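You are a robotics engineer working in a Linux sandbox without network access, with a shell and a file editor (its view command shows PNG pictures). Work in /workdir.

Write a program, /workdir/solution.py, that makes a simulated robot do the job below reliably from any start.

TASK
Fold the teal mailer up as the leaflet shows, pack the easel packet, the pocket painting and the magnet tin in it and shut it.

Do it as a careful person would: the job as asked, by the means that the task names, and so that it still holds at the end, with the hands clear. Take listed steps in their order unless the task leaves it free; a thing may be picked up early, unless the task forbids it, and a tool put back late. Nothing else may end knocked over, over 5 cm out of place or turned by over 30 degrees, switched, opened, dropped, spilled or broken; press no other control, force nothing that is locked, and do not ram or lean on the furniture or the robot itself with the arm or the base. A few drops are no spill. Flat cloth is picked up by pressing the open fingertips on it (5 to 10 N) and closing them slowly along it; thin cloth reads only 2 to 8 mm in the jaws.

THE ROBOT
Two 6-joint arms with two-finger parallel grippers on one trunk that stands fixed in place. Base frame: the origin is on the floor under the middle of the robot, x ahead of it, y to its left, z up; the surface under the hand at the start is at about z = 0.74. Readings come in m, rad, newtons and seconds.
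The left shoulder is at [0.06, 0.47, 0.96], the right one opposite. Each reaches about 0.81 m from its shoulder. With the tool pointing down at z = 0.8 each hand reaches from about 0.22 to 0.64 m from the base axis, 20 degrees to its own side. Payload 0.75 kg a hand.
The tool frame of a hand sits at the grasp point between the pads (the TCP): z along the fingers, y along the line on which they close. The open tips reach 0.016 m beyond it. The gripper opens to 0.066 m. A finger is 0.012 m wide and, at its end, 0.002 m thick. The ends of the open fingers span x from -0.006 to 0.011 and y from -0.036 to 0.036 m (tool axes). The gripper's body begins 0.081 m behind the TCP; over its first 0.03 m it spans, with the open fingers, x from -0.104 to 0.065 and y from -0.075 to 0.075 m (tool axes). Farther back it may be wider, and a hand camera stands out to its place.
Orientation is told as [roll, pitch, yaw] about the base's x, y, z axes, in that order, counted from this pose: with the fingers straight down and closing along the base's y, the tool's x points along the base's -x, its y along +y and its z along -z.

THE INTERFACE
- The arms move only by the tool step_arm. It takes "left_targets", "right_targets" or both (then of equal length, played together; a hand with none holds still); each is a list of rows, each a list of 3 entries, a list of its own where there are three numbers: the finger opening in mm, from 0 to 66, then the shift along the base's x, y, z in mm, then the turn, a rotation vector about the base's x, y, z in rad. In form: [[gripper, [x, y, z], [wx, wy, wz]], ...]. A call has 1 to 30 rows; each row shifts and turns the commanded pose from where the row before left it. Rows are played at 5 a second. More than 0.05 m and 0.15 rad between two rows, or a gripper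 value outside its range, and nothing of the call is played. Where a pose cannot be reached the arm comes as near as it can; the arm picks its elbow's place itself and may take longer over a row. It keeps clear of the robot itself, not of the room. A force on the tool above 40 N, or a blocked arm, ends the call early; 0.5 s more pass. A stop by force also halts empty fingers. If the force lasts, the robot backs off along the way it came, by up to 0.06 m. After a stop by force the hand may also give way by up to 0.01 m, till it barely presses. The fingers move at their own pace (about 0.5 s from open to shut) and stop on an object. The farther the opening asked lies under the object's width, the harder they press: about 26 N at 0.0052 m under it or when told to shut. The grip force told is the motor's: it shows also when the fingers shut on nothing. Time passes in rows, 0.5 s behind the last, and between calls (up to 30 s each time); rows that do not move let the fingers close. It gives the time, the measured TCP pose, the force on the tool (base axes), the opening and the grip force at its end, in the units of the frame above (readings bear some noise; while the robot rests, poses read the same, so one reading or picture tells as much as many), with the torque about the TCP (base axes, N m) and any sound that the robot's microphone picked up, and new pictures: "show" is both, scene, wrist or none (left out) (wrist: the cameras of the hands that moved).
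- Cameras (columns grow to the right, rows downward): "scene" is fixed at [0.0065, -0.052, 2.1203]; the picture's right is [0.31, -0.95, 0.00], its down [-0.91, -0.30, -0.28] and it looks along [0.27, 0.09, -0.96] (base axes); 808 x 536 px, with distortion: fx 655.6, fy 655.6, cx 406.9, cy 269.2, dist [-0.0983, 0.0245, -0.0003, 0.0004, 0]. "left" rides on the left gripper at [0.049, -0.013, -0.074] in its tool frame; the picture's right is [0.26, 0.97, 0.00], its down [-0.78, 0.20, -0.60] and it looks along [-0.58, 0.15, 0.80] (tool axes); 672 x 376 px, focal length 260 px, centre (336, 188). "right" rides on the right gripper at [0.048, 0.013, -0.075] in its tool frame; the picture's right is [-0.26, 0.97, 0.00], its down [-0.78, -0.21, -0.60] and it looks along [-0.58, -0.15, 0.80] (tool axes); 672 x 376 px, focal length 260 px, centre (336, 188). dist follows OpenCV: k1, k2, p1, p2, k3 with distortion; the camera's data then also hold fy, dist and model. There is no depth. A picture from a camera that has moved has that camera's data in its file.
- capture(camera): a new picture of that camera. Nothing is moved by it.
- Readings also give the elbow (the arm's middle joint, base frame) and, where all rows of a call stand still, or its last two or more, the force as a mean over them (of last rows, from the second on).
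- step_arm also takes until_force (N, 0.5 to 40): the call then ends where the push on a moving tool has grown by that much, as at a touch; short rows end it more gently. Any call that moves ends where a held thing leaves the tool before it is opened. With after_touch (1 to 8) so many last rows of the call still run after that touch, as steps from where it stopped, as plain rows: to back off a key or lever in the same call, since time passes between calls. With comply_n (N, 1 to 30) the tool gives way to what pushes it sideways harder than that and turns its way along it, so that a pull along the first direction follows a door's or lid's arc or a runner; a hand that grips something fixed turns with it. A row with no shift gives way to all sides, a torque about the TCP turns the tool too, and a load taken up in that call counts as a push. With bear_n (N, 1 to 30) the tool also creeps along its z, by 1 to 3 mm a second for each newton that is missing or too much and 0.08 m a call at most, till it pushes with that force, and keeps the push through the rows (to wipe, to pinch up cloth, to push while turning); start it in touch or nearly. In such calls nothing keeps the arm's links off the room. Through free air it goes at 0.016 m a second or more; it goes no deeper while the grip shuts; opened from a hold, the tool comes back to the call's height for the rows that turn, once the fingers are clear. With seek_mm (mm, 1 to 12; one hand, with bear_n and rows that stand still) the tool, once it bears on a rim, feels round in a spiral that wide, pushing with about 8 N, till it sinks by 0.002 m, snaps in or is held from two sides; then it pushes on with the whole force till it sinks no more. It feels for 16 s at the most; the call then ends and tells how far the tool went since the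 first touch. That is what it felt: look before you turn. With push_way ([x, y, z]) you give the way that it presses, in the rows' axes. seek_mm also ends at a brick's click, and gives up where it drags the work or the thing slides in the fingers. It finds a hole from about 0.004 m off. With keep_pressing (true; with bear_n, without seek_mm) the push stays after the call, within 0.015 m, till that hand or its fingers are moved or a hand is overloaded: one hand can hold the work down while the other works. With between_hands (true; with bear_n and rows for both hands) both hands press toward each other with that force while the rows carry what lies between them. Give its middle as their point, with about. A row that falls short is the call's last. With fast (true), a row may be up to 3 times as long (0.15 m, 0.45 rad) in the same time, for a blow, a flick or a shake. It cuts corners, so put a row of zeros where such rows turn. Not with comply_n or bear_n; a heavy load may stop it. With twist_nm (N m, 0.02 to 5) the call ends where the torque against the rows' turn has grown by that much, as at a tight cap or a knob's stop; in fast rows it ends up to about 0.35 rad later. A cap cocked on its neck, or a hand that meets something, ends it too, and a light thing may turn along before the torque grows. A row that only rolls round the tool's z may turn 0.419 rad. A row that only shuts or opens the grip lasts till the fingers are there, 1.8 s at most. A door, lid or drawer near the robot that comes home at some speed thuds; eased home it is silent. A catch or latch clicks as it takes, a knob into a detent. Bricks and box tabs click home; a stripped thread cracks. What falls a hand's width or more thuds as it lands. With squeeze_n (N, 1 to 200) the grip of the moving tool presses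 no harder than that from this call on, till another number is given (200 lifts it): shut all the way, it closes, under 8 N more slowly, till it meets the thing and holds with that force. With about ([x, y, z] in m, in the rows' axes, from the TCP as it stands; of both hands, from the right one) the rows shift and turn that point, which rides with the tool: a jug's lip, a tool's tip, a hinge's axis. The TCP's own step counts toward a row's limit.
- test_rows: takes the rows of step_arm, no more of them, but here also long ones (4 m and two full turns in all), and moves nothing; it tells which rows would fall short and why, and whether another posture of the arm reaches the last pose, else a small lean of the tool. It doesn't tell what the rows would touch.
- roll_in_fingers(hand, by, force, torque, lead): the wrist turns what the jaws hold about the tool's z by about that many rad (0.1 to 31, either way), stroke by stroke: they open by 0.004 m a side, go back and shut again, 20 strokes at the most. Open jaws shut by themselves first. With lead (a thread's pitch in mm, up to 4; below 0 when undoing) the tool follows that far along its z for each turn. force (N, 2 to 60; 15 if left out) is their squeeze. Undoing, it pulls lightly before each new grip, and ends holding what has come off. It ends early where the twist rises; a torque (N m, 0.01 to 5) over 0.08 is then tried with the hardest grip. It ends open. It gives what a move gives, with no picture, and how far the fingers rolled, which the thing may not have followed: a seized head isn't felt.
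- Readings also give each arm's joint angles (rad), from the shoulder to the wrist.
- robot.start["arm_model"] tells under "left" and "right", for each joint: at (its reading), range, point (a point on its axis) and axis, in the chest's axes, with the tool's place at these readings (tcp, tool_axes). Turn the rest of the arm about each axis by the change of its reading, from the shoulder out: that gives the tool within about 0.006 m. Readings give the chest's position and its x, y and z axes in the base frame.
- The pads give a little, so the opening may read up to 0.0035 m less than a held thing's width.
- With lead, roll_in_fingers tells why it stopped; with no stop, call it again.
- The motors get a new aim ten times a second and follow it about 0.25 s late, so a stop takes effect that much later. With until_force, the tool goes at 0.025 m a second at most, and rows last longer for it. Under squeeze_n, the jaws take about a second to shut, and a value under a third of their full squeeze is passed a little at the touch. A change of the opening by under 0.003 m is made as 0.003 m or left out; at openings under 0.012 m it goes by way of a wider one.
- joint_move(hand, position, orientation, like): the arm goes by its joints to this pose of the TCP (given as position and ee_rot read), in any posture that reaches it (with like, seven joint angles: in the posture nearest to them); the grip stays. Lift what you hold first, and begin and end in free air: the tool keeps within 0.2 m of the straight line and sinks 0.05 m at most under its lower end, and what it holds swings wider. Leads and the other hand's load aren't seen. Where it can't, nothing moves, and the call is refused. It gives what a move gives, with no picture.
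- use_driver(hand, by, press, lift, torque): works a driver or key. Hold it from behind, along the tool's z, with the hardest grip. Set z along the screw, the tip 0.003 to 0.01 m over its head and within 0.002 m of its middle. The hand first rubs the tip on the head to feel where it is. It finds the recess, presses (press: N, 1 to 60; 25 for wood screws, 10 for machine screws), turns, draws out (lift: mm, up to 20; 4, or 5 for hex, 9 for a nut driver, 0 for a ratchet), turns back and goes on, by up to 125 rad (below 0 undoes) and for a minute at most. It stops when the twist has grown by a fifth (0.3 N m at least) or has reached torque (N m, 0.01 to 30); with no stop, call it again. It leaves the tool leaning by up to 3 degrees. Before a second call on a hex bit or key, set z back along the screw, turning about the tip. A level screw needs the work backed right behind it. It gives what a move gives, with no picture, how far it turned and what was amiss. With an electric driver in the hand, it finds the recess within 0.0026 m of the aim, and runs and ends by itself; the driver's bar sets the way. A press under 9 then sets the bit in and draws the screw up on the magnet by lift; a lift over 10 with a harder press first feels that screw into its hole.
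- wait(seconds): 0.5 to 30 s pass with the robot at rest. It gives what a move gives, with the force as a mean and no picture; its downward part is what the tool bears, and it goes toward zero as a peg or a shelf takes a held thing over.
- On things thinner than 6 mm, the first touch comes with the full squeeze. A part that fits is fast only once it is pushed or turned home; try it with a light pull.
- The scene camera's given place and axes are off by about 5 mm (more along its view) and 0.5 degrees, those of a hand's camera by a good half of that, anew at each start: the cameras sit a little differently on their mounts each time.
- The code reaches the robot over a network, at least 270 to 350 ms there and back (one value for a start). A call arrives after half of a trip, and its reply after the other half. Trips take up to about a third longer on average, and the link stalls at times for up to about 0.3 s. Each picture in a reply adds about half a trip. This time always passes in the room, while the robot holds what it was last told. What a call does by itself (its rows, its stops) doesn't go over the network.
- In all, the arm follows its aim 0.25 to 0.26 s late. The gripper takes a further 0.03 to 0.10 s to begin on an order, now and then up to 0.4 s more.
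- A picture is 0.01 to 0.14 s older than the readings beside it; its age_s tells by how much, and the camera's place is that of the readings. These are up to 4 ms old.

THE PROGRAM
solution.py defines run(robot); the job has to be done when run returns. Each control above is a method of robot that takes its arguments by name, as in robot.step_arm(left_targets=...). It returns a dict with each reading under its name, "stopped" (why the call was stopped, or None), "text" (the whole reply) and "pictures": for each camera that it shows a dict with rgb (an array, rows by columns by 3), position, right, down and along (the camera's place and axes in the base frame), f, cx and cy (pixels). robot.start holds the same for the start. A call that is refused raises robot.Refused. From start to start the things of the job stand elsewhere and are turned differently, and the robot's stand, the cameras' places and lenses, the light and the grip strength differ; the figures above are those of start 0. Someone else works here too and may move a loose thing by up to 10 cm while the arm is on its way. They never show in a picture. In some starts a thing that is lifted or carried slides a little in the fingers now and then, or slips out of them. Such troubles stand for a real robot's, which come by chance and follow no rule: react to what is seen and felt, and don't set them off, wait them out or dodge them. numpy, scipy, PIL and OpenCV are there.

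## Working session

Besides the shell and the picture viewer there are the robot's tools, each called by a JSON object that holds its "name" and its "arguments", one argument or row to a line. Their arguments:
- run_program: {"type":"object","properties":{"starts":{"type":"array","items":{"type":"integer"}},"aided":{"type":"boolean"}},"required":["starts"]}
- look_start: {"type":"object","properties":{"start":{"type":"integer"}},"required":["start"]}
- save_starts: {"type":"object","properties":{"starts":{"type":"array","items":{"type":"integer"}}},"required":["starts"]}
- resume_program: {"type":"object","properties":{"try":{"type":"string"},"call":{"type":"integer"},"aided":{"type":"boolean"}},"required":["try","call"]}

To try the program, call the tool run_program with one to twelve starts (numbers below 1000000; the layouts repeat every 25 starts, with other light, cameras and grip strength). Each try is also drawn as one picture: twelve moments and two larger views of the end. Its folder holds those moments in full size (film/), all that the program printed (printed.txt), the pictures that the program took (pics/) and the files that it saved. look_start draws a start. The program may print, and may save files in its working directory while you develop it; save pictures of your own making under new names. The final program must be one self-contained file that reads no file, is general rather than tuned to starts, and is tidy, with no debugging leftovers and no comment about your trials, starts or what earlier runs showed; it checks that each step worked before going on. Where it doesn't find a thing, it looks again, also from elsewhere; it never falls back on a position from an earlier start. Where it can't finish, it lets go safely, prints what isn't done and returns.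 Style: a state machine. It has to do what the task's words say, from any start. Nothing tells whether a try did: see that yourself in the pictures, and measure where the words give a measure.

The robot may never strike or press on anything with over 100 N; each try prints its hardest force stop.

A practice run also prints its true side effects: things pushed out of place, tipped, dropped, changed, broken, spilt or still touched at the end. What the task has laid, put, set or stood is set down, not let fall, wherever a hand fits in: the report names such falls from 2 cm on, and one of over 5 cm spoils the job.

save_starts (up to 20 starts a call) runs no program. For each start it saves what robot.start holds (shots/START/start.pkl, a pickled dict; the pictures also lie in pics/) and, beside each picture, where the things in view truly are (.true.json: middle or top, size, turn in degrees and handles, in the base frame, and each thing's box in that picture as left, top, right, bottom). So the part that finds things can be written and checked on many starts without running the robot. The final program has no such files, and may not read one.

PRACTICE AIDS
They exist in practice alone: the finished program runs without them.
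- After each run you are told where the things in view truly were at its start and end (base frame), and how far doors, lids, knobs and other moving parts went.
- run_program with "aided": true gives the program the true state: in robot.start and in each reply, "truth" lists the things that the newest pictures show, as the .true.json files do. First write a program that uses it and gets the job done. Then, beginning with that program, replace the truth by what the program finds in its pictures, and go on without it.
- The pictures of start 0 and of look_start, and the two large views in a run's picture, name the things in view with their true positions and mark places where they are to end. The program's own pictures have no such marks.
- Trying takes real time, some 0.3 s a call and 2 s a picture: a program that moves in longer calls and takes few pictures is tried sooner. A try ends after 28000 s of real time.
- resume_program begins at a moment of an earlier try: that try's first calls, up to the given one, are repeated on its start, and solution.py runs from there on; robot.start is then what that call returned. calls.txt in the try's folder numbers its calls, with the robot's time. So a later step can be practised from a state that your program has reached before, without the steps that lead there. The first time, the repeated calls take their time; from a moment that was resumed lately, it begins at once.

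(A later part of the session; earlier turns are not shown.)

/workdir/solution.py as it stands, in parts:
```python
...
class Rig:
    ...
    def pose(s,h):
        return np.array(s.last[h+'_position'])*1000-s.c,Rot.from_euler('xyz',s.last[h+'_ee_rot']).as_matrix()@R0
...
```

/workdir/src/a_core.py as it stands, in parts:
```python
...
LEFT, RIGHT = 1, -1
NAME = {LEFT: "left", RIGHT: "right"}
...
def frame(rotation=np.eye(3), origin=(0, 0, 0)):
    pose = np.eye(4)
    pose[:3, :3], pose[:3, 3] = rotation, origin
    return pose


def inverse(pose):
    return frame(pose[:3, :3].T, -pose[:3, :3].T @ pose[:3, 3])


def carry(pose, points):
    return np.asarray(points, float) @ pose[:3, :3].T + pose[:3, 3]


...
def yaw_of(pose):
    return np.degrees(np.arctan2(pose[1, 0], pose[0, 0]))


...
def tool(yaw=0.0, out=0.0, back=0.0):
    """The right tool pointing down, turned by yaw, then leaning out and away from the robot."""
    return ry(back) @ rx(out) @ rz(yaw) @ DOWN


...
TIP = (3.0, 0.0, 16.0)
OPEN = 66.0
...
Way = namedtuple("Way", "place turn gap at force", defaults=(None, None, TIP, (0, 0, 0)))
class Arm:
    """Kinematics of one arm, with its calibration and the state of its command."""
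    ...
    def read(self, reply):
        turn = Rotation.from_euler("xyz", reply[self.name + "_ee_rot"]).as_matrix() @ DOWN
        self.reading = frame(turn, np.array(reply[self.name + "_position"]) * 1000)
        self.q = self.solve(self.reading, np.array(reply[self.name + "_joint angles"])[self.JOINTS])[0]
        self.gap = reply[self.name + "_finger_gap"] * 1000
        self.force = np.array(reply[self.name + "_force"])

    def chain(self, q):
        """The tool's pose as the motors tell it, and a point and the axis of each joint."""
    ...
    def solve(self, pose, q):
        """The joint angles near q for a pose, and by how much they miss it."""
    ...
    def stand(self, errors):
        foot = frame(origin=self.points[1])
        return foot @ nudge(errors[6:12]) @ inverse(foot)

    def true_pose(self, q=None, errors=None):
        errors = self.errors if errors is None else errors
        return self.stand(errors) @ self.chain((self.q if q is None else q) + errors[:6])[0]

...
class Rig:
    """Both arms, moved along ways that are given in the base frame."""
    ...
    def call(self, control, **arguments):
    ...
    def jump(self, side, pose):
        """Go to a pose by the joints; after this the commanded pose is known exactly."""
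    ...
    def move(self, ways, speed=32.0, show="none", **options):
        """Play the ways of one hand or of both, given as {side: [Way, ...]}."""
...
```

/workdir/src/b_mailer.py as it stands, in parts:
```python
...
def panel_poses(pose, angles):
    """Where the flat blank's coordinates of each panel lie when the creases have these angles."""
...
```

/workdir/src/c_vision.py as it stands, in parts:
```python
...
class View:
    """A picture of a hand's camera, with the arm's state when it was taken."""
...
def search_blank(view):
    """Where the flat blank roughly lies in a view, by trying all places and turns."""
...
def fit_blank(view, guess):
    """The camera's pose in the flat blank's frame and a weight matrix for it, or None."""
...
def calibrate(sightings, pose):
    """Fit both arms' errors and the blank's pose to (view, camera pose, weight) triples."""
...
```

View /workdir/start0/pics/000_scene.png

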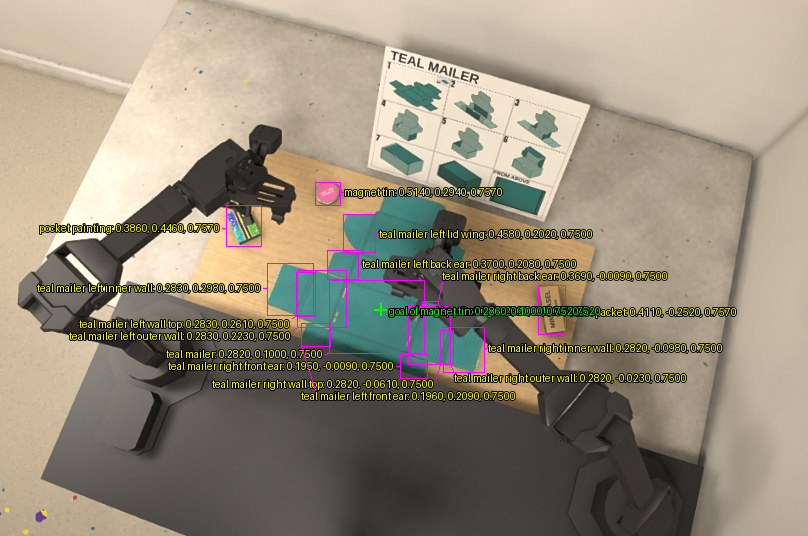

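```bash
cd /workdir && cat > sel.py <<'E'
# choose calibration poses (right hand, base frame) by greedy A-optimal design
import pickle,time
exec(''.join(open(f'src/{n}.py').read() for n in('a_core','b_mailer','c_vision')))
np.set_printoptions(suppress=True,linewidth=200,precision=2)
st=pickle.load(open('shots/22/start.pkl','rb')); arm=Arm(RIGHT,st); v=View(st['pictures']['right'],arm)
spread = np.array([0.7, 0.4, 0.4, 2, 2, 4, 2, 2, 2, 0.25, 0.25, 0.25, 3, 3, 3, 0.25, 0.25, 0.25])
print(arm.range, arm.zero)
for s in range(25):
    st=pickle.load(open(f'shots/{s}/start.pkl','rb')); print(s,st['left_position'],st['left_ee_rot'],st['right_position'],st['right_ee_rot'])
E
python sel.py; grep -n "spread\|errors\[:6\]" src/*.py
```

```text
[[-3.05  3.05]
 [-1.82  1.22]
 [ 0.03  3.11]
 [-3.05  3.05]
 [-1.83  2.2 ]
 [-3.05  3.05]] [0.75 0.29 1.44 0.   1.44 0.74]
0 [0.3519, 0.335, 0.9981] [0.007, 0.018, 0.0] [0.2865, -0.0157, 1.0402] [-0.021, 0.012, 0.009]
1 [0.3892, 0.43, 0.9808] [0.003, 0.019, 0.0] [0.2855, 0.0184, 0.9515] [-0.022, 0.01, 0.009]
2 [0.2972, 0.193, 1.083] [0.016, 0.012, -0.002] [0.2814, -0.0601, 1.0318] [-0.017, 0.012, 0.007]
3 [0.422, 0.3088, 1.0053] [0.005, 0.017, -0.004] [0.3416, -0.0852, 1.0216] [-0.018, 0.014, 0.007]
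4 [0.3441, 0.2372, 0.9934] [0.014, 0.014, -0.003] [0.347, -0.055, 0.976] [-0.019, 0.014, 0.009]
5 [0.4599, 0.3666, 0.9909] [0.004, 0.021, -0.002] [0.3489, -0.0424, 1.0094] [-0.021, 0.016, 0.009]
6 [0.2687, 0.1091, 1.0674] [0.019, 0.012, -0.004] [0.3208, -0.1479, 1.0557] [-0.014, 0.013, 0.005]
7 [0.2722, 0.0996, 1.0641] [0.019, 0.01, -0.003] [0.3254, -0.1366, 0.9916] [-0.017, 0.012, 0.003]
8 [0.3888, 0.2598, 1.0662] [0.012, 0.016, 0.0] [0.276, -0.0834, 1.0519] [-0.019, 0.012, 0.005]
9 [0.3195, 0.3318, 1.0505] [0.008, 0.016, -0.002] [0.2841, 0.0341, 0.9512] [-0.021, 0.011, 0.009]
10 [0.3999, 0.276, 0.9985] [0.012, 0.019, -0.002] [0.3306, -0.1221, 0.9944] [-0.015, 0.014, 0.005]
11 [0.33, 0.1267, 0.9942] [0.017, 0.012, -0.004] [0.4024, -0.2832, 0.9893] [-0.01, 0.017, 0.002]
12 [0.2735, 0.0966, 1.0655] [0.019, 0.01, -0.002] [0.343, -0.2385, 1.0816] [-0.012, 0.016, 0.003]
13 [0.2705, 0.1032, 1.0574] [0.019, 0.01, -0.004] [0.376, -0.2436, 1.0489] [-0.012, 0.016, 0.003]
14 [0.3496, 0.2301, 1.0747] [0.014, 0.014, -0.002] [0.3324, -0.1175, 0.9835] [-0.017, 0.014, 0.005]
15 [0.2714, 0.1026, 1.0617] [0.019, 0.01, -0.002] [0.304, -0.1812, 1.073] [-0.016, 0.014, 0.004]
16 [0.3568, 0.2912, 1.0197] [0.011, 0.018, -0.002] [0.3503, -0.0119, 0.9512] [-0.021, 0.014, 0.009]
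17 [0.3476, 0.2878, 1.0206] [0.009, 0.017, -0.002] [0.2871, -0.0185, 1.0352] [-0.019, 0.011, 0.007]
18 [0.3061, 0.3928, 1.0697] [0.005, 0.016, 0.0] [0.2872, 0.0074, 1.0313] [-0.021, 0.011, 0.009]
19 [0.2617, 0.1248, 1.0829] [0.017, 0.013, -0.002] [0.2717, -0.0976, 1.0764] [-0.017, 0.011, 0.005]
20 [0.333, 0.1186, 0.9985] [0.016, 0.014, -0.003] [0.3226, -0.1448, 1.0305] [-0.017, 0.014, 0.004]
21 [0.3316, 0.4709, 0.9991] [0.002, 0.018, 0.0] [0.2865, 0.0262, 0.9945] [-0.012, 0.003, 0.009]
22 [0.381, 0.2257, 1.0306] [0.012, 0.016, -0.004] [0.379, -0.1736, 0.9839] [-0.014, 0.016, 0.004]
23 [0.3486, 0.231, 1.0226] [0.014, 0.014, -0.002] [0.2768, -0.0817, 1.0716] [-0.016, 0.01, 0.007]
24 [0.2867, 0.388, 1.0373] [0.005, 0.016, 0.0] [0.3503, -0.0189, 0.9512] [-0.021, 0.014, 0.009]
src/a_core.py:177:        return self.stand(errors) @ self.chain((self.q if q is None else q) + errors[:6])[0]
src/a_core.py:180:        q, miss = self.solve(inverse(self.stand(self.errors)) @ pose, q + self.errors[:6])
src/a_core.py:181:        q = q - self.errors[:6]
src/c_vision.py:100:    spread = np.linalg.inv(fit.jac.T @ fit.jac) * 0.25 + np.diag(np.repeat([0.3, 0.1], 3) ** 2)
src/c_vision.py:101:    return camera, np.linalg.cholesky(np.linalg.inv(spread)).T
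src/c_vision.py:138:    spread = np.array([0.7, 0.4, 0.4, 2, 2, 4, 2, 2, 2, 0.25, 0.25, 0.25, 3, 3, 3, 0.25, 0.25, 0.25])
src/c_vision.py:141:        return pose @ nudge([x[0], x[1], 0, 0, 0, x[2]]), dict(zip(arms, x[3:].reshape(-1, 18) * spread))
```

```bash
cd /workdir && python - <<'E'
s=open('src/a_core.py').read()
s=s.replace("self.chain((self.q if q is None else q) + errors[:6])[0]","self.chain((self.q if q is None else q) + np.radians(errors[:6]))[0]")
s=s.replace("""        q, miss = self.solve(inverse(self.stand(self.errors)) @ pose, q + self.errors[:6])
        q = q - self.errors[:6]""","""        q, miss = self.solve(inverse(self.stand(self.errors)) @ pose, q + np.radians(self.errors[:6]))
        q = q - np.radians(self.errors[:6])""")
open('src/a_core.py','w').write(s)
E
python t.py | grep -v '^2[46] '
cat > src/d_job.py <<'E'


# --------------------------------------------------------------------- job

MIRROR = np.diag([1.0, -1.0, 1.0])
TCP = (0.0, 0.0, 0.0)
PARK = Way((330, -300, 960), tool(45, 5), OPEN, TCP)
SURVEY = [((300, -150, 900), tool(-10, 15)), ((370, -140, 850), tool(20, 45)), ((320, -220, 855), tool(75, 0, -10)),
          ((420, -90, 870), tool(95, 25, 15)), ((480, -230, 915), tool(125, 20)), ((400, -130, 885), tool(175, 25, -10))]


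def placed(way, side, pose=np.eye(4)):
    """A way that is written for the right hand in some frame, for either hand in the base frame."""
    mirror = MIRROR if side == LEFT else np.eye(3)
    turn = pose[:3, :3] @ mirror
    return Way(None if way.place is None else turn @ way.place + pose[:3, 3],
               None if way.turn is None else turn @ way.turn @ mirror, way.gap, mirror @ way.at, turn @ way.force)


class Job:
    def __init__(self, robot):
        self.rig = Rig(robot)
        self.pose = None
        self.angles = dict.fromkeys(PANELS, 0.0)

    def go(self, side, *ways, **options):
        """Move one hand along ways that are written for the right hand in the mailer's frame."""
        return self.rig.move({side: [placed(way, side, self.pose) for way in ways]}, **options)

    def view(self, side):
        return View(self.rig.reply["pictures"][NAME[side]], self.rig.arms[side])

    def survey(self):
        sightings = []
        for side in NAME:
            way = placed(PARK, side)
            self.rig.jump(side, frame(way.turn, way.place))
        for side in NAME:
            for place, turn in SURVEY:
                shift = np.zeros(3) if self.pose is None else (self.pose[:3, 3] - [335, 0, BOARD_Z]) * 0.4
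                self.rig.move({side: [placed(Way(place, turn, OPEN, TCP), side, frame(origin=shift))]}, 45, "wrist")
                view = self.view(side)
                guess = search_blank(view)
                fit = None if guess is None else fit_blank(view, guess)
                if fit:
                    self.pose = guess
                    sightings.append((view, *fit))
            self.rig.move({side: [placed(PARK, side)]}, 45)
        self.pose, miss = calibrate(sightings, self.pose)
        print("calib", len(sightings), miss, self.pose[:3, 3], yaw_of(self.pose))
E
cat > dev.py <<'E'


# ======================= development harness (not part of the final program)
import pickle, base64, zlib, traceback, sys
np.set_printoptions(suppress=True,linewidth=220,precision=1)
SH={'front wall':'F','back wall':'B','lid':'Lid','tuck flap':'T','left outer wall':'LO','left wall top':'LT','left inner wall':'LI','right outer wall':'RO','right wall top':'RT','right inner wall':'RI','left front ear':'LFe','left back ear':'LBe','right front ear':'RFe','right back ear':'RBe','left lid wing':'LW','right lid wing':'RW'}
DEV={'n':0,'log':[],'job':None,'quiet':False}
def truth_line(r):
    o=''
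    for t in r.get('truth',[]):
        if t['name']=='teal mailer': o=f"M{np.array(t['centre'])*1000} y{t['yaw']+90:.0f} t{t['tilt']} "+o
        if 'now' in t and abs(t['now'])>1.4: o+=f"{SH[t['name'][12:]]}={t['now']:.0f} "
    return o
_call=Rig.call
def dev_call(self,control,**a):
    DEV['n']+=1
    r=_call(self,control,**a); job=DEV['job']; s=''
    P=np.eye(4) if job.pose is None else inverse(job.pose)
    for side,arm in self.arms.items():
        if arm.name+'_targets' in a or a.get('hand')==arm.name:
            p=carry(P@arm.true_pose(),TIP); s+=f" {arm.name[0]}{p} e{p-carry(P@arm.true_pose(arm.aimed),TIP)} F{arm.force.round()} g{arm.gap:.1f}"
    ex=[l for l in r['text'].split('\n') if not l.startswith(('left_','right_','time','chest','left joints','right joints','stops so','picture')) and l.strip()]
    if not DEV['quiet'] or r['stopped']: print(DEV['n'],f"t{r['time']:.0f}"+s,'|',truth_line(r),ex or '')
    DEV['log'].append(dict(n=DEV['n'],control=control,args=a,reply=r,pose=job.pose,angles=dict(job.angles),
        arms={k:dict(q=v.q,aimed=v.aimed,command=v.command,errors=v.errors,load=v.load,slack=v.slack) for k,v in self.arms.items()}))
    return r
Rig.call=dev_call
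def checkpoint(name):
    job=DEV['job']
    st=dict(n=DEV['n'],job={k:v for k,v in job.__dict__.items() if k!='rig'},arms={k:v.__dict__ for k,v in job.rig.arms.items()})
    open(f'ck_{name}.pkl','wb').write(pickle.dumps(st)); print('== checkpoint',name,'call',DEV['n'])
def wait(t): DEV['job'].rig.call('wait',seconds=t)
def run(robot):
    if STATE is None: job=Job(robot)
    else:
        st=pickle.loads(zlib.decompress(base64.b64decode(STATE))); job=Job.__new__(Job); job.__dict__.update(st['job']); DEV['n']=st['n']
        job.rig=Rig.__new__(Rig); job.rig.robot=robot; job.rig.reply=robot.start; job.rig.arms={}
        for k,d in st['arms'].items():
            job.rig.arms[k]=Arm.__new__(Arm); job.rig.arms[k].__dict__.update(d)
    DEV['job']=job
    try: experiment(job)
    except Exception: print(traceback.format_exc()[-900:])
    pickle.dump(DEV['log'],open('log.pkl','wb'))
    print('\n'*2000)
E
cat > build.py <<'E'
# build.py exp.py [run_number checkpoint]  -> solution.py ;  build.py  -> final
import sys,glob,base64,zlib,pickle
src=''.join(open(f).read() for f in sorted(glob.glob('src/*.py')))
if len(sys.argv)>1:
    st=None
    if len(sys.argv)>2:
        f=glob.glob(f'runs/{sys.argv[2]}*/ck_{sys.argv[3]}.pkl'); assert len(f)==1,f
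        b=open(f[0],'rb').read(); st=base64.b64encode(zlib.compress(b)).decode(); print('resume',f[0].split('/')[1],'call',pickle.loads(b)['n'])
    src+=open('dev.py').read()+f'STATE={st!r}\n'+open(sys.argv[1]).read()
compile(src,'solution.py','exec'); open('solution.py','w').write(src)
E
cat > e.py <<'E'
def experiment(job):
    job.survey(); checkpoint('cal')
    for a in job.rig.arms.values(): print(a.errors)
    R=tool(0,15)
    for side in NAME:
        job.go(side,Way((0,-20,40),R,60))
        job.go(side,Way((0,-20,10)),speed=10)
        for z in (6,4,3,2,1,0,-2): job.go(side,Way((0,-20,z)))
        for f in (3,6,10,15): job.go(side,Way((0,-20,3),force=(0,0,-f)))
        job.go(side,Way((0,-20,3),force=(0,0,-6)))
        job.go(side,Way((20,-20,3),force=(2,0,-6)),speed=5,show='both')
        job.go(side,Way((20,-20,40)),speed=10)
        job.rig.move({side:[placed(PARK,side)]})
E
python build.py e.py
```

```text
22 [334.33 -20.65 748.8 ] 0.20464396593900044 1.4960494808880445 0.6850979328155518
    [-0.66  0.04 -0.11  3.3  -1.08 -0.46  0.26  1.13  0.05  0.07 -0.12  0.08  0.32  0.01 -2.47  0.04  0.08 -0.02] [0.69 1.59]
    [-0.14  0.09  0.11 -0.34  0.13 -1.57 -0.26 -1.13  0.22 -0.18 -0.29 -0.02 -1.75  0.86  3.96 -0.26 -0.13  0.03] [0.58 1.  ]
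22 [334.91 -21.22 748.8 ] 0.17031042796643936 1.649063523428206 0.82208251953125
    [-0.65  0.16 -0.44  3.13 -1.03 -0.37  0.21  1.94  0.5  -0.02  0.03  0.08  0.09 -0.76 -2.    0.18  0.04  0.01] [0.59 1.41]
    [-0.24 -0.   -0.07 -0.36  0.3  -1.62 -0.21 -1.94 -0.4  -0.21 -0.17 -0.03 -1.62  0.83  3.91 -0.19 -0.17  0.01] [0.79 1.15]
22 [334.82 -20.52 748.8 ] 0.1976803876883649 1.6929029896120744 3.2086870670318604
    [-0.68  0.18 -0.37  3.16 -1.03 -0.63  0.27  1.75 -0.66 -0.05 -0.07  0.09 -0.51  0.1  -2.87  0.16  0.22 -0.2 ] [0.39 0.9 ]
    [-0.14  0.24 -0.13 -0.35  0.18 -1.66 -0.27 -1.75 -0.11 -0.13 -0.29 -0.02 -1.35  1.01  3.76 -0.18 -0.2   0.1 ] [0.42 0.67]
23 [337.08 -23.53 748.8 ] 0.9555035360394195 1.6261404814136127 0.6536688804626465
    [ 0.04  0.04 -0.42 -1.62  0.01  6.88 -0.13  0.87 -0.6   0.13  0.17 -0.    0.74  1.18  7.48  0.19  0.12  0.27] [0.73 1.37]
    [-0.23 -0.28 -0.44  1.96 -1.97  1.27  0.13 -0.87 -0.29  0.04  0.26 -0.03  1.28  0.99 -0.97 -0.34 -0.02 -0.  ] [0.63 1.17]
23 [336.98 -24.71 748.8 ] 0.9774216648588654 2.063883090811189 0.5360081195831299
    [ 0.11  0.02 -0.52 -1.49  0.16  6.92 -0.28  0.37 -0.58  0.23  0.12 -0.01  0.64  1.44  8.16  0.09  0.14  0.16] [0.64 1.2 ]
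    [-0.45 -0.4  -0.14  1.87 -2.05  0.75  0.28 -0.37 -0.01  0.23  0.44 -0.06  1.38  1.45 -0.83 -0.34 -0.3  -0.03] [1.   1.87]
23 [336.78 -23.75 748.8 ] 0.9818644270333737 1.663747468356104 2.490436315536499
    [ 0.08 -0.09 -0.4  -1.53  0.07  7.05 -0.19  0.45 -0.72  0.24  0.2  -0.01  1.06  1.39  7.44  0.11  0.07  0.37] [0.4  0.68]
    [-0.3  -0.61 -0.22  2.01 -2.14  1.01  0.19 -0.45  0.19  0.01  0.61 -0.04  1.47  1.13 -1.07 -0.26 -0.17 -0.09] [0.47 0.83]
7 [341.2  -22.76 748.8 ] 0.7840397043007142 1.6000454484621471 0.6897618770599365
    [-0.    0.09 -0.55  0.5  -1.63 -6.16 -0.1   0.59 -0.41 -0.02  0.11  0.    1.89 -1.24 -2.87 -0.17 -0.5   0.05] [0.85 1.98]
    [-0.2  -0.29 -0.1  -0.05 -1.09  1.65  0.1  -0.59  0.11  0.11  0.26 -0.03  1.69 -0.01  4.88  0.05  0.17  0.17] [0.48 0.84]
7 [341.4  -23.03 748.8 ] 0.7661578635475774 1.6713972635984622 0.8073093891143799
    [-0.04  0.04 -0.4   0.43 -1.81 -6.34 -0.15  0.1  -0.48 -0.04  0.15  0.    2.67 -0.55 -2.53 -0.13 -0.42 -0.01] [0.65 1.67]
    [-0.34 -0.29  0.01 -0.1  -1.14  1.46  0.15 -0.1   0.07  0.18  0.33 -0.04  2.06  0.32  4.88  0.03  0.04  0.09] [0.75 1.52]
7 [341.21 -23.03 748.8 ] 0.8026504732156431 1.6787613048255752 2.833738088607788
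    [ 0.05 -0.09 -0.42  0.64 -1.84 -5.99 -0.15  0.51 -0.86  0.12  0.19 -0.01  2.74 -0.64 -3.27 -0.06 -0.62  0.25] [0.41 0.72]
    [-0.26 -0.57 -0.02  0.03 -1.18  1.45  0.15 -0.51  0.38 -0.02  0.54 -0.03  1.92  0.1   4.82  0.13  0.05  0.13] [0.41 0.81]
```

{"name": "run_program", "arguments": {
  "starts": [22],
  "aided": true
}}

```text
start 22: the program ran to its end; ended at 94 s after 50 calls; force stops 0; side effects: none; picture: runs/010_start22/film.png
truly, at the start (base frame, m): teal mailer middle [0.333, -0.018, 0.75], turned -90.0 degrees; easel packet middle [0.39, -0.38, 0.757], turned 93.0 degrees; teal mailer inside top [0.337, -0.018, 0.752], turned -90.0 degrees; pocket painting middle [0.419, 0.272, 0.757], turned -141.0 degrees; magnet tin middle [0.556, 0.252, 0.757], turned -159.0 degrees; teal mailer right wall top middle [0.334, -0.179, 0.75], turned to -0.0 degrees (shut 90.0, open 0.0); teal mailer right outer wall middle [0.334, -0.141, 0.75], turned to 0.0 degrees (shut 90.0, open 0.0); teal mailer right inner wall middle [0.335, -0.216, 0.75], turned to -0.0 degrees (shut 90.0, open 0.0); teal mailer right back ear middle [0.421, -0.126, 0.75], turned to 0.0 degrees (shut 90.0, open 0.0); teal mailer right front ear middle [0.247, -0.128, 0.75], turned to -0.0 degrees (shut 90.0, open 0.0); teal mailer right lid wing middle [0.509, -0.119, 0.75], turned to 0.0 degrees (shut 90.0, open 0.0); teal mailer back wall middle [0.422, -0.017, 0.75], turned to -0.0 degrees (shut 90.0, open 0.0); packing board middle [0.413, -0.017, 0.744], turned -90.0 degrees; teal mailer left inner wall middle [0.331, 0.18, 0.75], turned to -0.0 degrees (shut 90.0, open 0.0); teal mailer left wall top middle [0.332, 0.143, 0.75], turned to -0.0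 degrees (shut 90.0, open 0.0); teal mailer left outer wall middle [0.332, 0.105, 0.75], turned to 0.0 degrees (shut 90.0, open 0.0)
truly, at the end (base frame, m): teal mailer middle [0.36, -0.018, 0.75], turned -90.0 degrees; easel packet middle [0.39, -0.38, 0.757], turned 93.0 degrees; teal mailer inside top [0.364, -0.018, 0.752], turned -90.0 degrees; pocket painting middle [0.419, 0.272, 0.757], turned -141.0 degrees; magnet tin middle [0.556, 0.252, 0.757], turned -159.0 degrees; teal mailer right inner wall middle [0.36, -0.216, 0.75], turned to 0.0 degrees (shut 90.0, open 0.0); teal mailer right wall top middle [0.36, -0.179, 0.75], turned to 0.0 degrees (shut 90.0, open 0.0); teal mailer left inner wall middle [0.36, 0.18, 0.75], turned to -0.0 degrees (shut 90.0, open 0.0); teal mailer right outer wall middle [0.36, -0.141, 0.75], turned to 0.0 degrees (shut 90.0, open 0.0); teal mailer left wall top middle [0.36, 0.143, 0.75], turned to 0.0 degrees (shut 90.0, open 0.0); teal mailer right front ear middle [0.273, -0.127, 0.751], turned to 0.0 degrees (shut 90.0, open 0.0); teal mailer left outer wall middle [0.36, 0.105, 0.75], turned to 0.0 degrees (shut 90.0, open 0.0); teal mailer right back ear middle [0.447, -0.127, 0.751], turned to 0.0 degrees (shut 90.0, open 0.0); teal mailer left front ear middle [0.273, 0.091, 0.751], turned to 0.0 degrees (shut 90.0, open 0.0); teal mailer left back ear middle [0.447, 0.091, 0.751], turned to 0.0 degrees (shut 90.0, open 0.0); teal mailer right lid wing middle [0.535, -0.12, 0.751], turned to 0.0 degrees (shut 90.0, open 0.0)
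truly, parts that move: teal mailer right wall top turns from 90 (shut) to 0 (open) degrees: -0 at the start, -0 to -0 on the way, 0 at the end; teal mailer right outer wall turns from 90 (shut) to 0 (open) degrees: 0 at the start, 0 to 0 on the way, 0 at the end; teal mailer right inner wall turns from 90 (shut) to 0 (open) degrees: -0 at the start, -0 to -0 on the way, 0 at the end; teal mailer right back ear turns from 90 (shut) to 0 (open) degrees: 0 at the start, 0 to 0 on the way, 0 at the end; teal mailer right front ear turns from 90 (shut) to 0 (open) degrees: -0 at the start, -0 to -0 on the way, 0 at the end; teal mailer right lid wing turns from 90 (shut) to 0 (open) degrees: 0 at the start, 0 to 0 on the way, 0 at the end; teal mailer back wall turns from 90 (shut) to 0 (open) degrees: -0 at the start, -0 to -0 on the way, -0 at the end; teal mailer left inner wall turns from 90 (shut) to 0 (open) degrees: -0 at the start, -0 to -0 on the way, -0 at the end
24. 750.] y0 t0  
46 t87 r[ -0.8 -18.5  12.5] e[-0.8  1.5  9.5] F[-1.  0. 14.] g59.4 | M[347. -24. 750.] y0 t0  
47 t88 r[ -0.8 -18.6  12.5] e[-0.8  1.4  9.5] F[-1. -0.  6.] g59.5 | M[347. -24. 750.] y0 t0  
48 t90 r[  9.3 -10.4  12.4] e[-10.7   9.6   9.4] F[-11.  -8.  20.] g60.0 | M[357. -17. 750.] y0 t0  
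49 t92 r[ 24.4 -22.8  38.6] e[ 4.4 -2.8 -1.4] F[ 0.  0. -2.] g60.0 | M[360. -18. 750.] y0 t0  
50 t94 r[ -10.2 -279.3  194. ] e[-2.1  0.2 -1.1] F[3. 2. 0.] g66.0 | M[360. -18. 750.] y0 t0
```

```bash
cd /workdir && grep -v '^$' runs/010_start22/printed.txt | cut -c1-170; wc runs/010_start22/printed.txt; tail -3 runs/010_start22/calls.txt | cut -c1-200
```

```text
1 t2 l[329.5 298.9 943.3] e[-48.3  73.  -71.4] F[ 3. -2. -0.] g66.0 | M[333. -18. 750.] y0 t0  
2 t3 r[ 329.3 -298.1  943.7] e[ -46.2 -124.6  -24.3] F[4. 3. 1.] g66.0 | M[333. -18. 750.] y0 t0  
3 t6 l[298.  144.1 883.7] e[ 1.  -1.2 -1. ] F[-3.  3.  0.] g66.0 | M[333. -18. 750.] y0 t0  
4 t9 l[ 34.1 136.4  89.3] e[ 0.7 -0.2  0.2] F[-2.  2.  2.] g66.0 | M[333. -18. 750.] y0 t0  
5 t12 l[-12.4 225.5  90.1] e[-1.6 -0.2 -0.2] F[ 3. -3. -2.] g66.0 | M[333. -18. 750.] y0 t0  
6 t14 l[ 84.7  88.5 105.2] e[ 0.6 -0.5 -0.7] F[-5.  2.  1.] g66.0 | M[333. -18. 750.] y0 t0  
7 t17 l[ 98.6 229.4 149.6] e[-0.7 -0.1 -0.7] F[ 6. -2. -0.] g66.0 | M[333. -18. 750.] y0 t0  
8 t20 l[ 76.2 119.7 121.8] e[-1.1 -0.5 -0.6] F[ 4. -4. -1.] g66.0 | M[333. -18. 750.] y0 t0  
9 t25 l[ -1.7 289.6 196.6] e[ 0.6 -1.2  1.5] F[ 0.  0. -3.] g66.0 | M[333. -18. 750.] y0 t0  
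10 t28 r[ -23.4 -153.1  133.5] e[ 0.2 -0.9 -2.4] F[-2. -4.  1.] g66.0 | M[333. -18. 750.] y0 t0  
11 t30 r[  37.5 -121.4   87.4] e[ 1.   0.8 -1.7] F[-3. -1.  2.] g66.0 | M[333. -18. 750.] y0 t0  
12 t34 r[  -3.  -219.2   89.5] e[-0.6 -2.1 -0.8] F[ 3.  2. -2.] g66.0 | M[333. -18. 750.] y0 t0  
13 t36 r[ 80.4 -79.  105.1] e[-0.6  1.2 -0.8] F[-4. -3.  0.] g66.0 | M[333. -18. 750.] y0 t0  
14 t38 r[ 160.2 -216.2  149.1] e[-0.1 -0.8 -1.2] F[5. 2. 0.] g66.0 | M[333. -18. 750.] y0 t0  
15 t41 r[  73.8 -115.6  120.3] e[-0.7 -0.6 -2. ] F[ 5.  4. -1.] g66.0 | M[333. -18. 750.] y0 t0  
16 t46 r[   1.3 -290.3  194.6] e[-1.7  0.5 -0.5] F[ 4.  3. -1.] g66.0 | M[333. -18. 750.] y0 t0  
calib 12 1.4365829175133236 [335.  -21.2 748.8] 0.19140425288018448
== checkpoint cal call 16
[-0.7  0.2 -0.4  3.  -1.1 -0.1  0.2  1.6 -0.  -0.1  0.   0.1 -0.5  0.3 -2.5  0.1 -0.   0.2]
[-0.2  0.1 -0.1 -0.5  0.2 -1.5 -0.2 -1.6  0.2 -0.1 -0.1 -0.  -1.6  1.1  4.1 -0.2 -0.1 -0. ]
17 t50 l[ 0.3 22.1 37.3] e[ 0.3  2.1 -2.7] F[-4.  5.  0.] g60.0 | M[333. -18. 750.] y0 t0  
18 t52 l[ 0.5 22.2 10.7] e[0.5 2.2 0.7] F[-1.  3.  9.] g60.2 | M[333. -18. 750.] y1 t0  
19 t53 l[ 0.5 22.1 10.7] e[0.5 2.1 4.7] F[-2.  6. 14.] g60.3 | M[333. -18. 750.] y1 t0  
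20 t54 l[ 0.7 22.  10.7] e[0.7 2.  6.7] F[-4.  8. 16.] g60.4 | M[333. -18. 750.] y1 t0  
21 t55 l[ 0.6 21.9 10.7] e[0.6 1.9 7.7] F[-5.  8. 18.] g60.5 | M[333. -18. 750.] y1 t0  
22 t56 l[ 0.8 21.7 10.8] e[0.8 1.7 8.8] F[-3.  7. 20.] g60.6 | M[333. -19. 750.] y1 t0  
23 t57 l[ 0.9 21.4 11.2] e[ 0.9  1.4 10.2] F[-7.  9. 21.] g60.6 | M[333. -19. 750.] y1 t0  
24 t58 l[ 1.  21.4 11.2] e[ 1.   1.4 11.2] F[-6. 11. 22.] g60.6 | M[333. -19. 750.] y1 t0  
25 t59 l[ 1.  21.3 11.2] e[ 1.   1.3 13.2] F[-6. 12. 23.] g60.7 | M[333. -19. 750.] y1 t0  
26 t60 l[ 1.  21.1 11.2] e[1.  1.1 8.2] F[ 2. -1.  8.] g60.2 | M[334. -19. 750.] y1 t0  
27 t61 l[ 1.  21.1 11.3] e[1.  1.1 8.3] F[-1.  2.  9.] g60.0 | M[334. -19. 750.] y1 t0  
28 t62 l[ 1.  21.2 11.2] e[1.  1.2 8.2] F[ 0. -0. 12.] g59.8 | M[334. -19. 750.] y1 t0  
29 t63 l[ 0.9 21.2 11.3] e[0.9 1.2 8.3] F[ 1. -0. 15.] g59.8 | M[334. -19. 750.] y1 t0  
30 t64 l[ 0.8 21.1 11.3] e[0.8 1.1 8.3] F[0. 2. 7.] g60.0 | M[334. -19. 750.] y1 t0  
31 t66 l[ 9.4 12.4 11.2] e[-10.6  -7.6   8.2] F[-8.  7. 17.] g60.0 | M[342. -27. 750.] y0 t0  
32 t68 l[23.8 22.9 38.4] e[ 3.8  2.9 -1.6] F[-0.  0. -3.] g60.0 | M[346. -26. 750.] y0 t0  
33 t71 l[ -7.7 322.2 194.6] e[-1.7  0.2 -0.5] F[ 4. -3. -0.] g66.0 | M[346. -26. 750.] y0 t0  
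34 t74 r[ -0.4 -18.3  39.9] e[-0.4  1.7 -0.1] F[-2. -4.  0.] g60.0 | M[346. -26. 750.] y0 t0  
35 t75 r[ -2.2 -20.   12.4] e[-2.2 -0.   2.4] F[-2. -4. 10.] g60.2 | M[346. -26. 750.] y0 t0  
36 t76 r[ -2.1 -19.7  12.4] e[-2.1  0.3  6.4] F[-3. -5. 16.] g60.4 | M[346. -26. 750.] y0 t0  
37 t77 r[ -2.  -19.6  12.4] e[-2.   0.4  8.4] F[-5. -7. 19.] g60.5 | M[346. -26. 750.] y0 t0  
38 t78 r[ -2.  -19.6  12.4] e[-2.   0.4  9.4] F[-5. -8. 22.] g60.5 | M[346. -26. 750.] y0 t0  
39 t79 r[ -1.3 -18.7  12.4] e[-1.3  1.3 10.4] F[-4. -8. 23.] g60.5 | M[346. -25. 750.] y0 t0  
40 t80 r[ -1.3 -18.7  12.4] e[-1.3  1.3 11.4] F[ -6. -10.  24.] g60.5 | M[346. -25. 750.] y0 t0  
41 t82 r[ -1.3 -18.6  12.4] e[-1.3  1.4 12.4] F[ -6. -10.  24.] g60.5 | M[346. -25. 750.] y0 t0  
42 t83 r[ -1.2 -18.5  12.5] e[-1.2  1.5 14.5] F[ -6. -11.  26.] g60.6 | M[346. -25. 750.] y0 t0  
43 t84 r[ -0.7 -18.2  12.6] e[-0.7  1.8  9.6] F[0. 1. 9.] g60.0 | M[347. -24. 750.] y0 t0  
44 t85 r[ -0.8 -18.3  12.6] e[-0.8  1.7  9.6] F[-0.  0.  9.] g59.7 | M[347. -24. 750.] y0 t0  
45 t86 r[ -0.8 -18.5  12.5] e[-0.8  1.5  9.5] F[-1. -1. 10.] g59.5 | M[347. -24. 750.] y0 t0  
46 t87 r[ -0.8 -18.5  12.5] e[-0.8  1.5  9.5] F[-1.  0. 14.] g59.4 | M[347. -24. 750.] y0 t0  
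47 t88 r[ -0.8 -18.6  12.5] e[-0.8  1.4  9.5] F[-1. -0.  6.] g59.5 | M[347. -24. 750.] y0 t0  
48 t90 r[  9.3 -10.4  12.4] e[-10.7   9.6   9.4] F[-11.  -8.  20.] g60.0 | M[357. -17. 750.] y0 t0  
49 t92 r[ 24.4 -22.8  38.6] e[ 4.4 -2.8 -1.4] F[ 0.  0. -2.] g60.0 | M[360. -18. 750.] y0 t0  
50 t94 r[ -10.2 -279.3  194. ] e[-2.1  0.2 -1.1] F[3. 2. 0.] g66.0 | M[360. -18. 750.] y0 t0  
2055 1027 6974 runs/010_start22/printed.txt
48 89.5 s step_arm
49 91.5 s step_arm
50 94.3 s step_arm
```

```bash
cd /workdir && cat > off.py <<'E'
import pickle,time,glob,sys
exec(''.join(open(f).read() for f in sorted(glob.glob('/workdir/src/*.py'))))
np.set_printoptions(suppress=True,linewidth=200,precision=2)
def start(s): return pickle.load(open(f'/workdir/shots/{s%25}/start.pkl','rb'))
def log(n): 
    f=glob.glob(f'/workdir/runs/{n}*/log.pkl'); assert len(f)==1,f
    return pickle.load(open(f[0],'rb'))
E
cat > t2.py <<'E'
from off import *
L=log('010'); st=start(22)
X=[];Y=[]
for side in NAME:
    arm=Arm(side,st)
    for e in L[2:]:
        if arm.name+'_targets' not in e['args']: continue
        a=e['arms'][side]; r=e['reply']; q=a['q']; qc=arm.solve(a['command'],q)[0]
        P,pts,ax=arm.chain(q); J=np.r_[np.cross(ax,P[:3,3]-pts).T/1000,ax.T]
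        tau=-J.T@np.r_[r[arm.name+'_force'],r[arm.name+'_moment']]
        X.append(qc-q+arm.sag(q)); Y.append(tau)
X=np.array(X);Y=np.array(Y)
for j in range(6):
    k=np.polyfit(X[:,j],Y[:,j],1); print(j,k,np.std(Y[:,j]-np.polyval(k,X[:,j])),np.std(Y[:,j]), 'fric',k[0]*Arm.PLAY[j])
E
python t2.py
```

```text
0 [59.39  0.  ] 0.37410180223446404 0.6056483218070535 fric 0.20729472634377308
1 [180.67   1.07] 1.5946372662802542 3.723322002062857 fric 2.4595104851178693
2 [126.12   0.4 ] 0.7212602419000955 1.3412317729380976 fric 1.3206778820085796
3 [18.48 -0.08] 0.1847456249703926 0.2147187861737102 fric 0.0774038966061653
4 [60.95 -0.2 ] 0.7692050659126768 1.1171142594880257 fric 0.21276551023439808
5 [ 8.02 -0.03] 0.06389946008142892 0.09374369919544048 fric 0.053174313452338216
```

```bash
cd /workdir && cat > t2.py <<'E'
from off import *
L=log('010'); st=start(22)
for side,rg in ((1,range(17,32)),(-1,range(34,49))):
    arm=Arm(side,st);X=[];Y=[]
    for e in L:
        if e['n'] not in rg: continue
        a=e['arms'][side]; r=e['reply']; q=a['q']; qc=arm.solve(a['command'],q)[0]
        P,pts,ax=arm.chain(q); J=np.r_[np.cross(ax,P[:3,3]-pts).T/1000,ax.T]
        tau=-J.T@np.r_[r[arm.name+'_force'],r[arm.name+'_moment']]
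        X.append(qc-q+arm.sag(q)); Y.append(tau)
    X=np.array(X);Y=np.array(Y)
    if side<0: print(np.c_[X*1000,Y])
    for j in range(6):
        k=np.polyfit(X[:,j],Y[:,j],1); print(j,k,np.std(Y[:,j]-np.polyval(k,X[:,j])).round(2),np.std(Y[:,j]).round(2))
E
python t2.py
```

```text
0 [64.23 -0.02] 0.37 0.69
1 [214.46   0.23] 1.26 2.49
2 [157.4    0.74] 0.68 1.28
3 [20.68 -0.1 ] 0.18 0.22
4 [71.3  -0.53] 0.56 0.97
5 [ 6.35 -0.06] 0.05 0.08
[[  1.09  10.67  -5.39   3.8   -4.41   6.05   0.27  -0.64  -1.65   0.28  -0.92   0.06]
 [  0.9   18.48  12.02   4.95 -17.    -7.04   0.41   3.89   0.59   0.08  -0.9   -0.06]
 [  1.29  26.1   13.7    5.44 -26.03  -8.81   0.35   6.11   1.35  -0.02  -1.18  -0.15]
 [  1.83  30.61  12.52   4.18 -28.21  -7.91  -0.06   7.11   1.08  -0.08  -1.73  -0.15]
 [  1.84  32.75  12.4    4.84 -30.27  -8.75   0.25   8.46   1.63  -0.07  -1.74  -0.14]
 [  1.89  33.81  13.87   4.93 -28.87 -10.57   0.67   9.23   2.03  -0.02  -1.73  -0.2 ]
 [  1.9   35.95  13.68   5.6  -30.93 -11.42   0.02   9.04   1.24  -0.11  -2.22  -0.21]
 [  1.78  37.89  13.78   6.38 -33.17 -12.52   0.23   9.51   1.58  -0.09  -2.08  -0.18]
 [  1.84  42.05  13.7    7.91 -37.84 -14.43   0.61  10.03   1.34   0.02  -2.44  -0.2 ]
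 [  0.89  10.39  12.46  -3.48  -9.32   1.02  -0.18   4.28   2.36  -0.19   0.08   0.  ]
 [ -0.17  15.62  12.53  -1.76  -4.79  -1.53  -0.34   4.27   2.15  -0.23  -0.04  -0.03]
 [ -0.77  21.89  13.59  -1.74  -0.54  -3.    -0.14   4.9    2.24  -0.17  -0.05   0.  ]
 [ -0.77  28.64  17.7   -4.16   1.26  -3.17  -0.43   6.58   3.42  -0.43   0.21  -0.11]
 [ -1.23  15.96  11.88   2.85  -4.34  -5.5   -0.47   2.82   1.23  -0.14   0.     0.04]
 [-36.25  38.55  -3.63  -8.03 -10.73 -14.06  -2.3    7.7    0.41  -0.82  -2.41  -0.31]]
0 [66.62  0.03] 0.3 0.69
1 [261.03  -0.73] 1.11 2.87
2 [142.78  -0.17] 0.63 1.09
3 [42.1  -0.22] 0.14 0.24
4 [59.68 -0.09] 0.54 0.95
5 [16.16  0.  ] 0.05 0.1
```

```bash
cd /workdir && sed -i 's/STIFFNESS = np.array(.*/STIFFNESS = np.array([66.0, 300.0, 250.0, 40.0, 75.0, 14.0])/' src/a_core.py && cat >> src/d_job.py <<'E'

    def on(self, panel, point, angle=None, **others):
        """Where a point of the flat blank lies in the mailer's frame when its panel has this angle."""
        angles = {**self.angles, **others}
        if angle is not None:
            angles[panel] = angle
        return carry(panel_poses(np.eye(4), angles)[panel], point)

    def park(self, side):
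        self.rig.move({side: [placed(PARK, side)]}, 45)

    def hold(self, side, place, turn, gap=60.0, force=12.0):
        above = np.add(place, (0, 0, 20))
        self.go(side, Way(above, turn, gap))
        self.go(side, Way(place), Way(place, force=(0, 0, -force / 2)), Way(place, force=(0, 0, -force)), speed=8)

    def lift_edge(self, side, panel, edge, turn, angle, gap=16.0, push=6.0):
        """Raise a flat panel by pressing one fingertip against its edge."""
        edge, corner = np.array([*edge, CARD / 2]), (3, -gap / 2, 16)
        inward = np.cross([*PANELS[panel].axis, 0], [0, 0, 1])
        down = np.array([0, 0, -1.0])
        self.go(side, Way(edge - 7 * inward - 15 * down, turn, gap, corner))
        self.go(side, Way(edge - 7 * inward, at=corner), Way(edge - 7 * inward, at=corner, force=2.5 * down), speed=6)
        self.go(side, Way(edge, at=corner, force=2.5 * down + 2 * inward),
                Way(edge, at=corner, force=2 * down + (push + 1) * inward), speed=3, show="wrist")
        arc = []
        for a in np.linspace(0, angle, 9):
            place = self.on(panel, edge, a)
            arc.append(Way(place, at=corner, force=push * (self.on(panel, edge + inward, a) - place)))
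        self.go(side, *arc, speed=8, show="wrist")
        self.go(side, Way(self.on(panel, edge - 12 * inward, angle), at=corner), speed=6)
E
cat > e.py <<'E'
def experiment(job):
    job.hold(LEFT,(0,40,2.9),tool(90,20))
    R=tool(0,45)
    job.go(RIGHT,Way((185,-160,60),R,16))
    job.lift_edge(RIGHT,'right wing',(185,-137.4),R,55)
    wait(2)
    p=(185,-122,0); at=(3,2,16)
    job.go(RIGHT,Way((185,-160,15),R,0),Way(job.on('right wing',p,15),at=at),speed=15)
    for a in (70,90,110):
        job.go(RIGHT,*[Way(job.on('right wing',p,b),at=at) for b in (a-40,a-20,a)],speed=10,show='both')
        job.go(RIGHT,Way(job.on('right wing',p,a-40),at=at),speed=10)
        if a==70: checkpoint('wing')
    wait(10)
E
python build.py e.py 010 cal
```

```text
resume 010_start22 call 16
```

{"name": "resume_program", "arguments": {
  "try": "010_start22",
  "call": 16,
  "aided": true
}}

```text
start 22: the program ran to its end; ended at 92 s after 17 calls; force stops 0; side effects: order box is still touched; picture: runs/011_start22/film.png
truly, at the start (base frame, m): teal mailer middle [0.333, -0.018, 0.75], turned -90.0 degrees; easel packet middle [0.39, -0.38, 0.757], turned 93.0 degrees; teal mailer inside top [0.337, -0.018, 0.752], turned -90.0 degrees; pocket painting middle [0.419, 0.272, 0.757], turned -141.0 degrees; magnet tin middle [0.556, 0.252, 0.757], turned -159.0 degrees; teal mailer right wall top middle [0.334, -0.179, 0.75], turned to -0.0 degrees (shut 90.0, open 0.0); teal mailer right outer wall middle [0.334, -0.141, 0.75], turned to 0.0 degrees (shut 90.0, open 0.0); teal mailer right inner wall middle [0.335, -0.216, 0.75], turned to -0.0 degrees (shut 90.0, open 0.0); teal mailer right back ear middle [0.421, -0.126, 0.75], turned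 to 0.0 degrees (shut 90.0, open 0.0); teal mailer right front ear middle [0.247, -0.128, 0.75], turned to -0.0 degrees (shut 90.0, open 0.0); teal mailer right lid wing middle [0.509, -0.119, 0.75], turned to 0.0 degrees (shut 90.0, open 0.0); teal mailer back wall middle [0.422, -0.017, 0.75], turned to -0.0 degrees (shut 90.0, open 0.0); packing board middle [0.413, -0.017, 0.744], turned -90.0 degrees; teal mailer left inner wall middle [0.331, 0.18, 0.75], turned to -0.0 degrees (shut 90.0, open 0.0); teal mailer left wall top middle [0.332, 0.143, 0.75], turned to -0.0 degrees (shut 90.0, open 0.0); teal mailer left outer wall middle [0.332, 0.105, 0.75], turned to 0.0 degrees (shut 90.0, open 0.0)
truly, at the end (base frame, m): teal mailer middle [0.333, -0.019, 0.75], turned -88.0 degrees; easel packet middle [0.39, -0.38, 0.757], turned 93.0 degrees; teal mailer inside top [0.337, -0.019, 0.752], turned -88.0 degrees; pocket painting middle [0.419, 0.271, 0.757], turned -141.0 degrees; magnet tin middle [0.556, 0.251, 0.757], turned -159.0 degrees; teal mailer right lid wing middle [0.511, -0.117, 0.75], turned to -0.0 degrees (shut 90.0, open 0.0); teal mailer right outer wall middle [0.336, -0.142, 0.75], turned to 0.0 degrees (shut 90.0, open 0.0); packing board middle [0.413, -0.018, 0.744], turned -89.0 degrees; teal mailer front wall middle [0.245, -0.022, 0.75], turned to 0.0 degrees (shut 90.0, open 0.0); teal mailer back wall middle [0.422, -0.017, 0.75], turned to 0.0 degrees (shut 90.0, open 0.0); teal mailer right back ear middle [0.423, -0.126, 0.75], turned to 0.0 degrees (shut 90.0, open 0.0); teal mailer right front ear middle [0.249, -0.131, 0.75], turned to 0.0 degrees (shut 90.0, open 0.0); teal mailer lid middle [0.508, -0.015, 0.75], turned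 to -0.0 degrees (shut 90.0, open 0.0); teal mailer tuck flap middle [0.592, -0.013, 0.75], turned to 0.0 degrees (shut 90.0, open 0.0); teal mailer left outer wall middle [0.33, 0.103, 0.75], turned to 0.0 degrees (shut 90.0, open 0.0); teal mailer right inner wall middle [0.338, -0.217, 0.75], turned to -0.0 degrees (shut 90.0, open 0.0)
truly, parts that move: teal mailer right wall top turns from 90 (shut) to 0 (open) degrees: -0 at the start, -0 to -0 on the way, -0 at the end; teal mailer right outer wall turns from 90 (shut) to 0 (open) degrees: 0 at the start, 0 to 0 on the way, 0 at the end; teal mailer right inner wall turns from 90 (shut) to 0 (open) degrees: -0 at the start, -0 to -0 on the way, -0 at the end; teal mailer right back ear turns from 90 (shut) to 0 (open) degrees: 0 at the start, 0 to 0 on the way, 0 at the end; teal mailer right front ear turns from 90 (shut) to 0 (open) degrees: -0 at the start, -0 to -0 on the way, 0 at the end; teal mailer right lid wing turns from 90 (shut) to 0 (open) degrees: 0 at the start, 0 to 0 on the way, -0 at the end; teal mailer back wall turns from 90 (shut) to 0 (open) degrees: -0 at the start, -0 to -0 on the way, 0 at the end; teal mailer left inner wall turns from 90 (shut) to 0 (open) degrees: -0 at the start, -0 to -0 on the way, -0 at the end
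9  0.  -1.5] F[2. 0. 2.] g0.0 | M[333. -19. 750.] y2 t0  
== checkpoint wing call 28
29 t75 r[185.7 -80.2  43.6] e[ 0.7 -0.3 -1.5] F[-6. -3.  1.] g0.0 | M[333. -19. 750.] y2 t0  
30 t77 r[ 183.3 -108.1   31.2] e[-1.7  0.3 -2.3] F[ 6.  3. -3.] g0.0 | M[333. -19. 750.] y2 t0  
31 t79 r[186.8 -65.9  41.8] e[ 1.8 -1.5 -1. ] F[-7. -4.  2.] g0.0 | M[333. -19. 750.] y2 t0  
32 t81 r[183.7 -95.1  40.1] e[-1.3  0.1 -1.8] F[ 6.  4. -3.] g0.0 | M[333. -19. 750.] y2 t0  
33 t92 | M[333. -19. 750.] y2 t0
```

```bash
cd /workdir && cat > p.sh <<'E'
#!/bin/bash
d=$(ls -d runs/${1:-}* | tail -1); echo $d; grep -v '^$' $d/printed.txt | cut -c1-${2:-190}
E
chmod +x p.sh; ./p.sh
```

```text
runs/011_start22
17 t50 l[ -2.3 -37.8  20.9] e[-2.3  2.2 -2. ] F[-3.  6.  1.] g60.0 | M[333. -18. 750.] y0 t0  
18 t52 l[ -1.5 -38.8   5.1] e[-1.5  1.2  2.2] F[-4.  8. 20.] g59.8 | M[333. -18. 750.] y0 t0  
19 t55 r[ 186.9 -159.8   60.4] e[1.9 0.2 0.4] F[-5. -2.  2.] g16.3 | M[333. -19. 750.] y0 t0  
20 t56 r[ 186.7 -139.    21.8] e[ 1.7 -0.3 -0.3] F[-4. -2.  3.] g16.3 | M[333. -19. 750.] y0 t0  
21 t57 r[ 187.4 -138.7    7.8] e[2.4 0.  0.7] F[-6. -4.  6.] g15.9 | M[333. -19. 750.] y0 t0  
22 t59 r[ 187.8 -129.8    8.5] e[2.8 1.9 1.4] F[ -5. -10.   4.] g16.8 | M[333. -19. 750.] y1 t0  
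23 t62 r[176.1 -97.6  49.6] e[-8.9  8.4 -7. ] F[-0. -0. -3.] g16.3 | M[333. -19. 750.] y2 t0  
24 t64 r[ 184.5 -113.6   64.6] e[-0.5 -0.7 -1.9] F[ 6.  3. -3.] g16.3 | M[333. -19. 750.] y2 t0  
25 t66 | M[333. -19. 750.] y2 t0  
26 t69 r[ 186.9 -122.5   10.1] e[ 1.9 -0.3 -0.2] F[-4. -2.  2.] g0.0 | M[333. -19. 750.] y2 t0  
27 t71 r[185.6 -95.2  41.2] e[ 0.6 -0.1 -0.6] F[-0.  1. -3.] g0.0 | M[333. -19. 750.] y2 t0  
28 t73 r[ 184.1 -118.1   19.8] e[-0.9  0.  -1.5] F[2. 0. 2.] g0.0 | M[333. -19. 750.] y2 t0  
== checkpoint wing call 28
29 t75 r[185.7 -80.2  43.6] e[ 0.7 -0.3 -1.5] F[-6. -3.  1.] g0.0 | M[333. -19. 750.] y2 t0  
30 t77 r[ 183.3 -108.1   31.2] e[-1.7  0.3 -2.3] F[ 6.  3. -3.] g0.0 | M[333. -19. 750.] y2 t0  
31 t79 r[186.8 -65.9  41.8] e[ 1.8 -1.5 -1. ] F[-7. -4.  2.] g0.0 | M[333. -19. 750.] y2 t0  
32 t81 r[183.7 -95.1  40.1] e[-1.3  0.1 -1.8] F[ 6.  4. -3.] g0.0 | M[333. -19. 750.] y2 t0  
33 t92 | M[333. -19. 750.] y2 t0  
```

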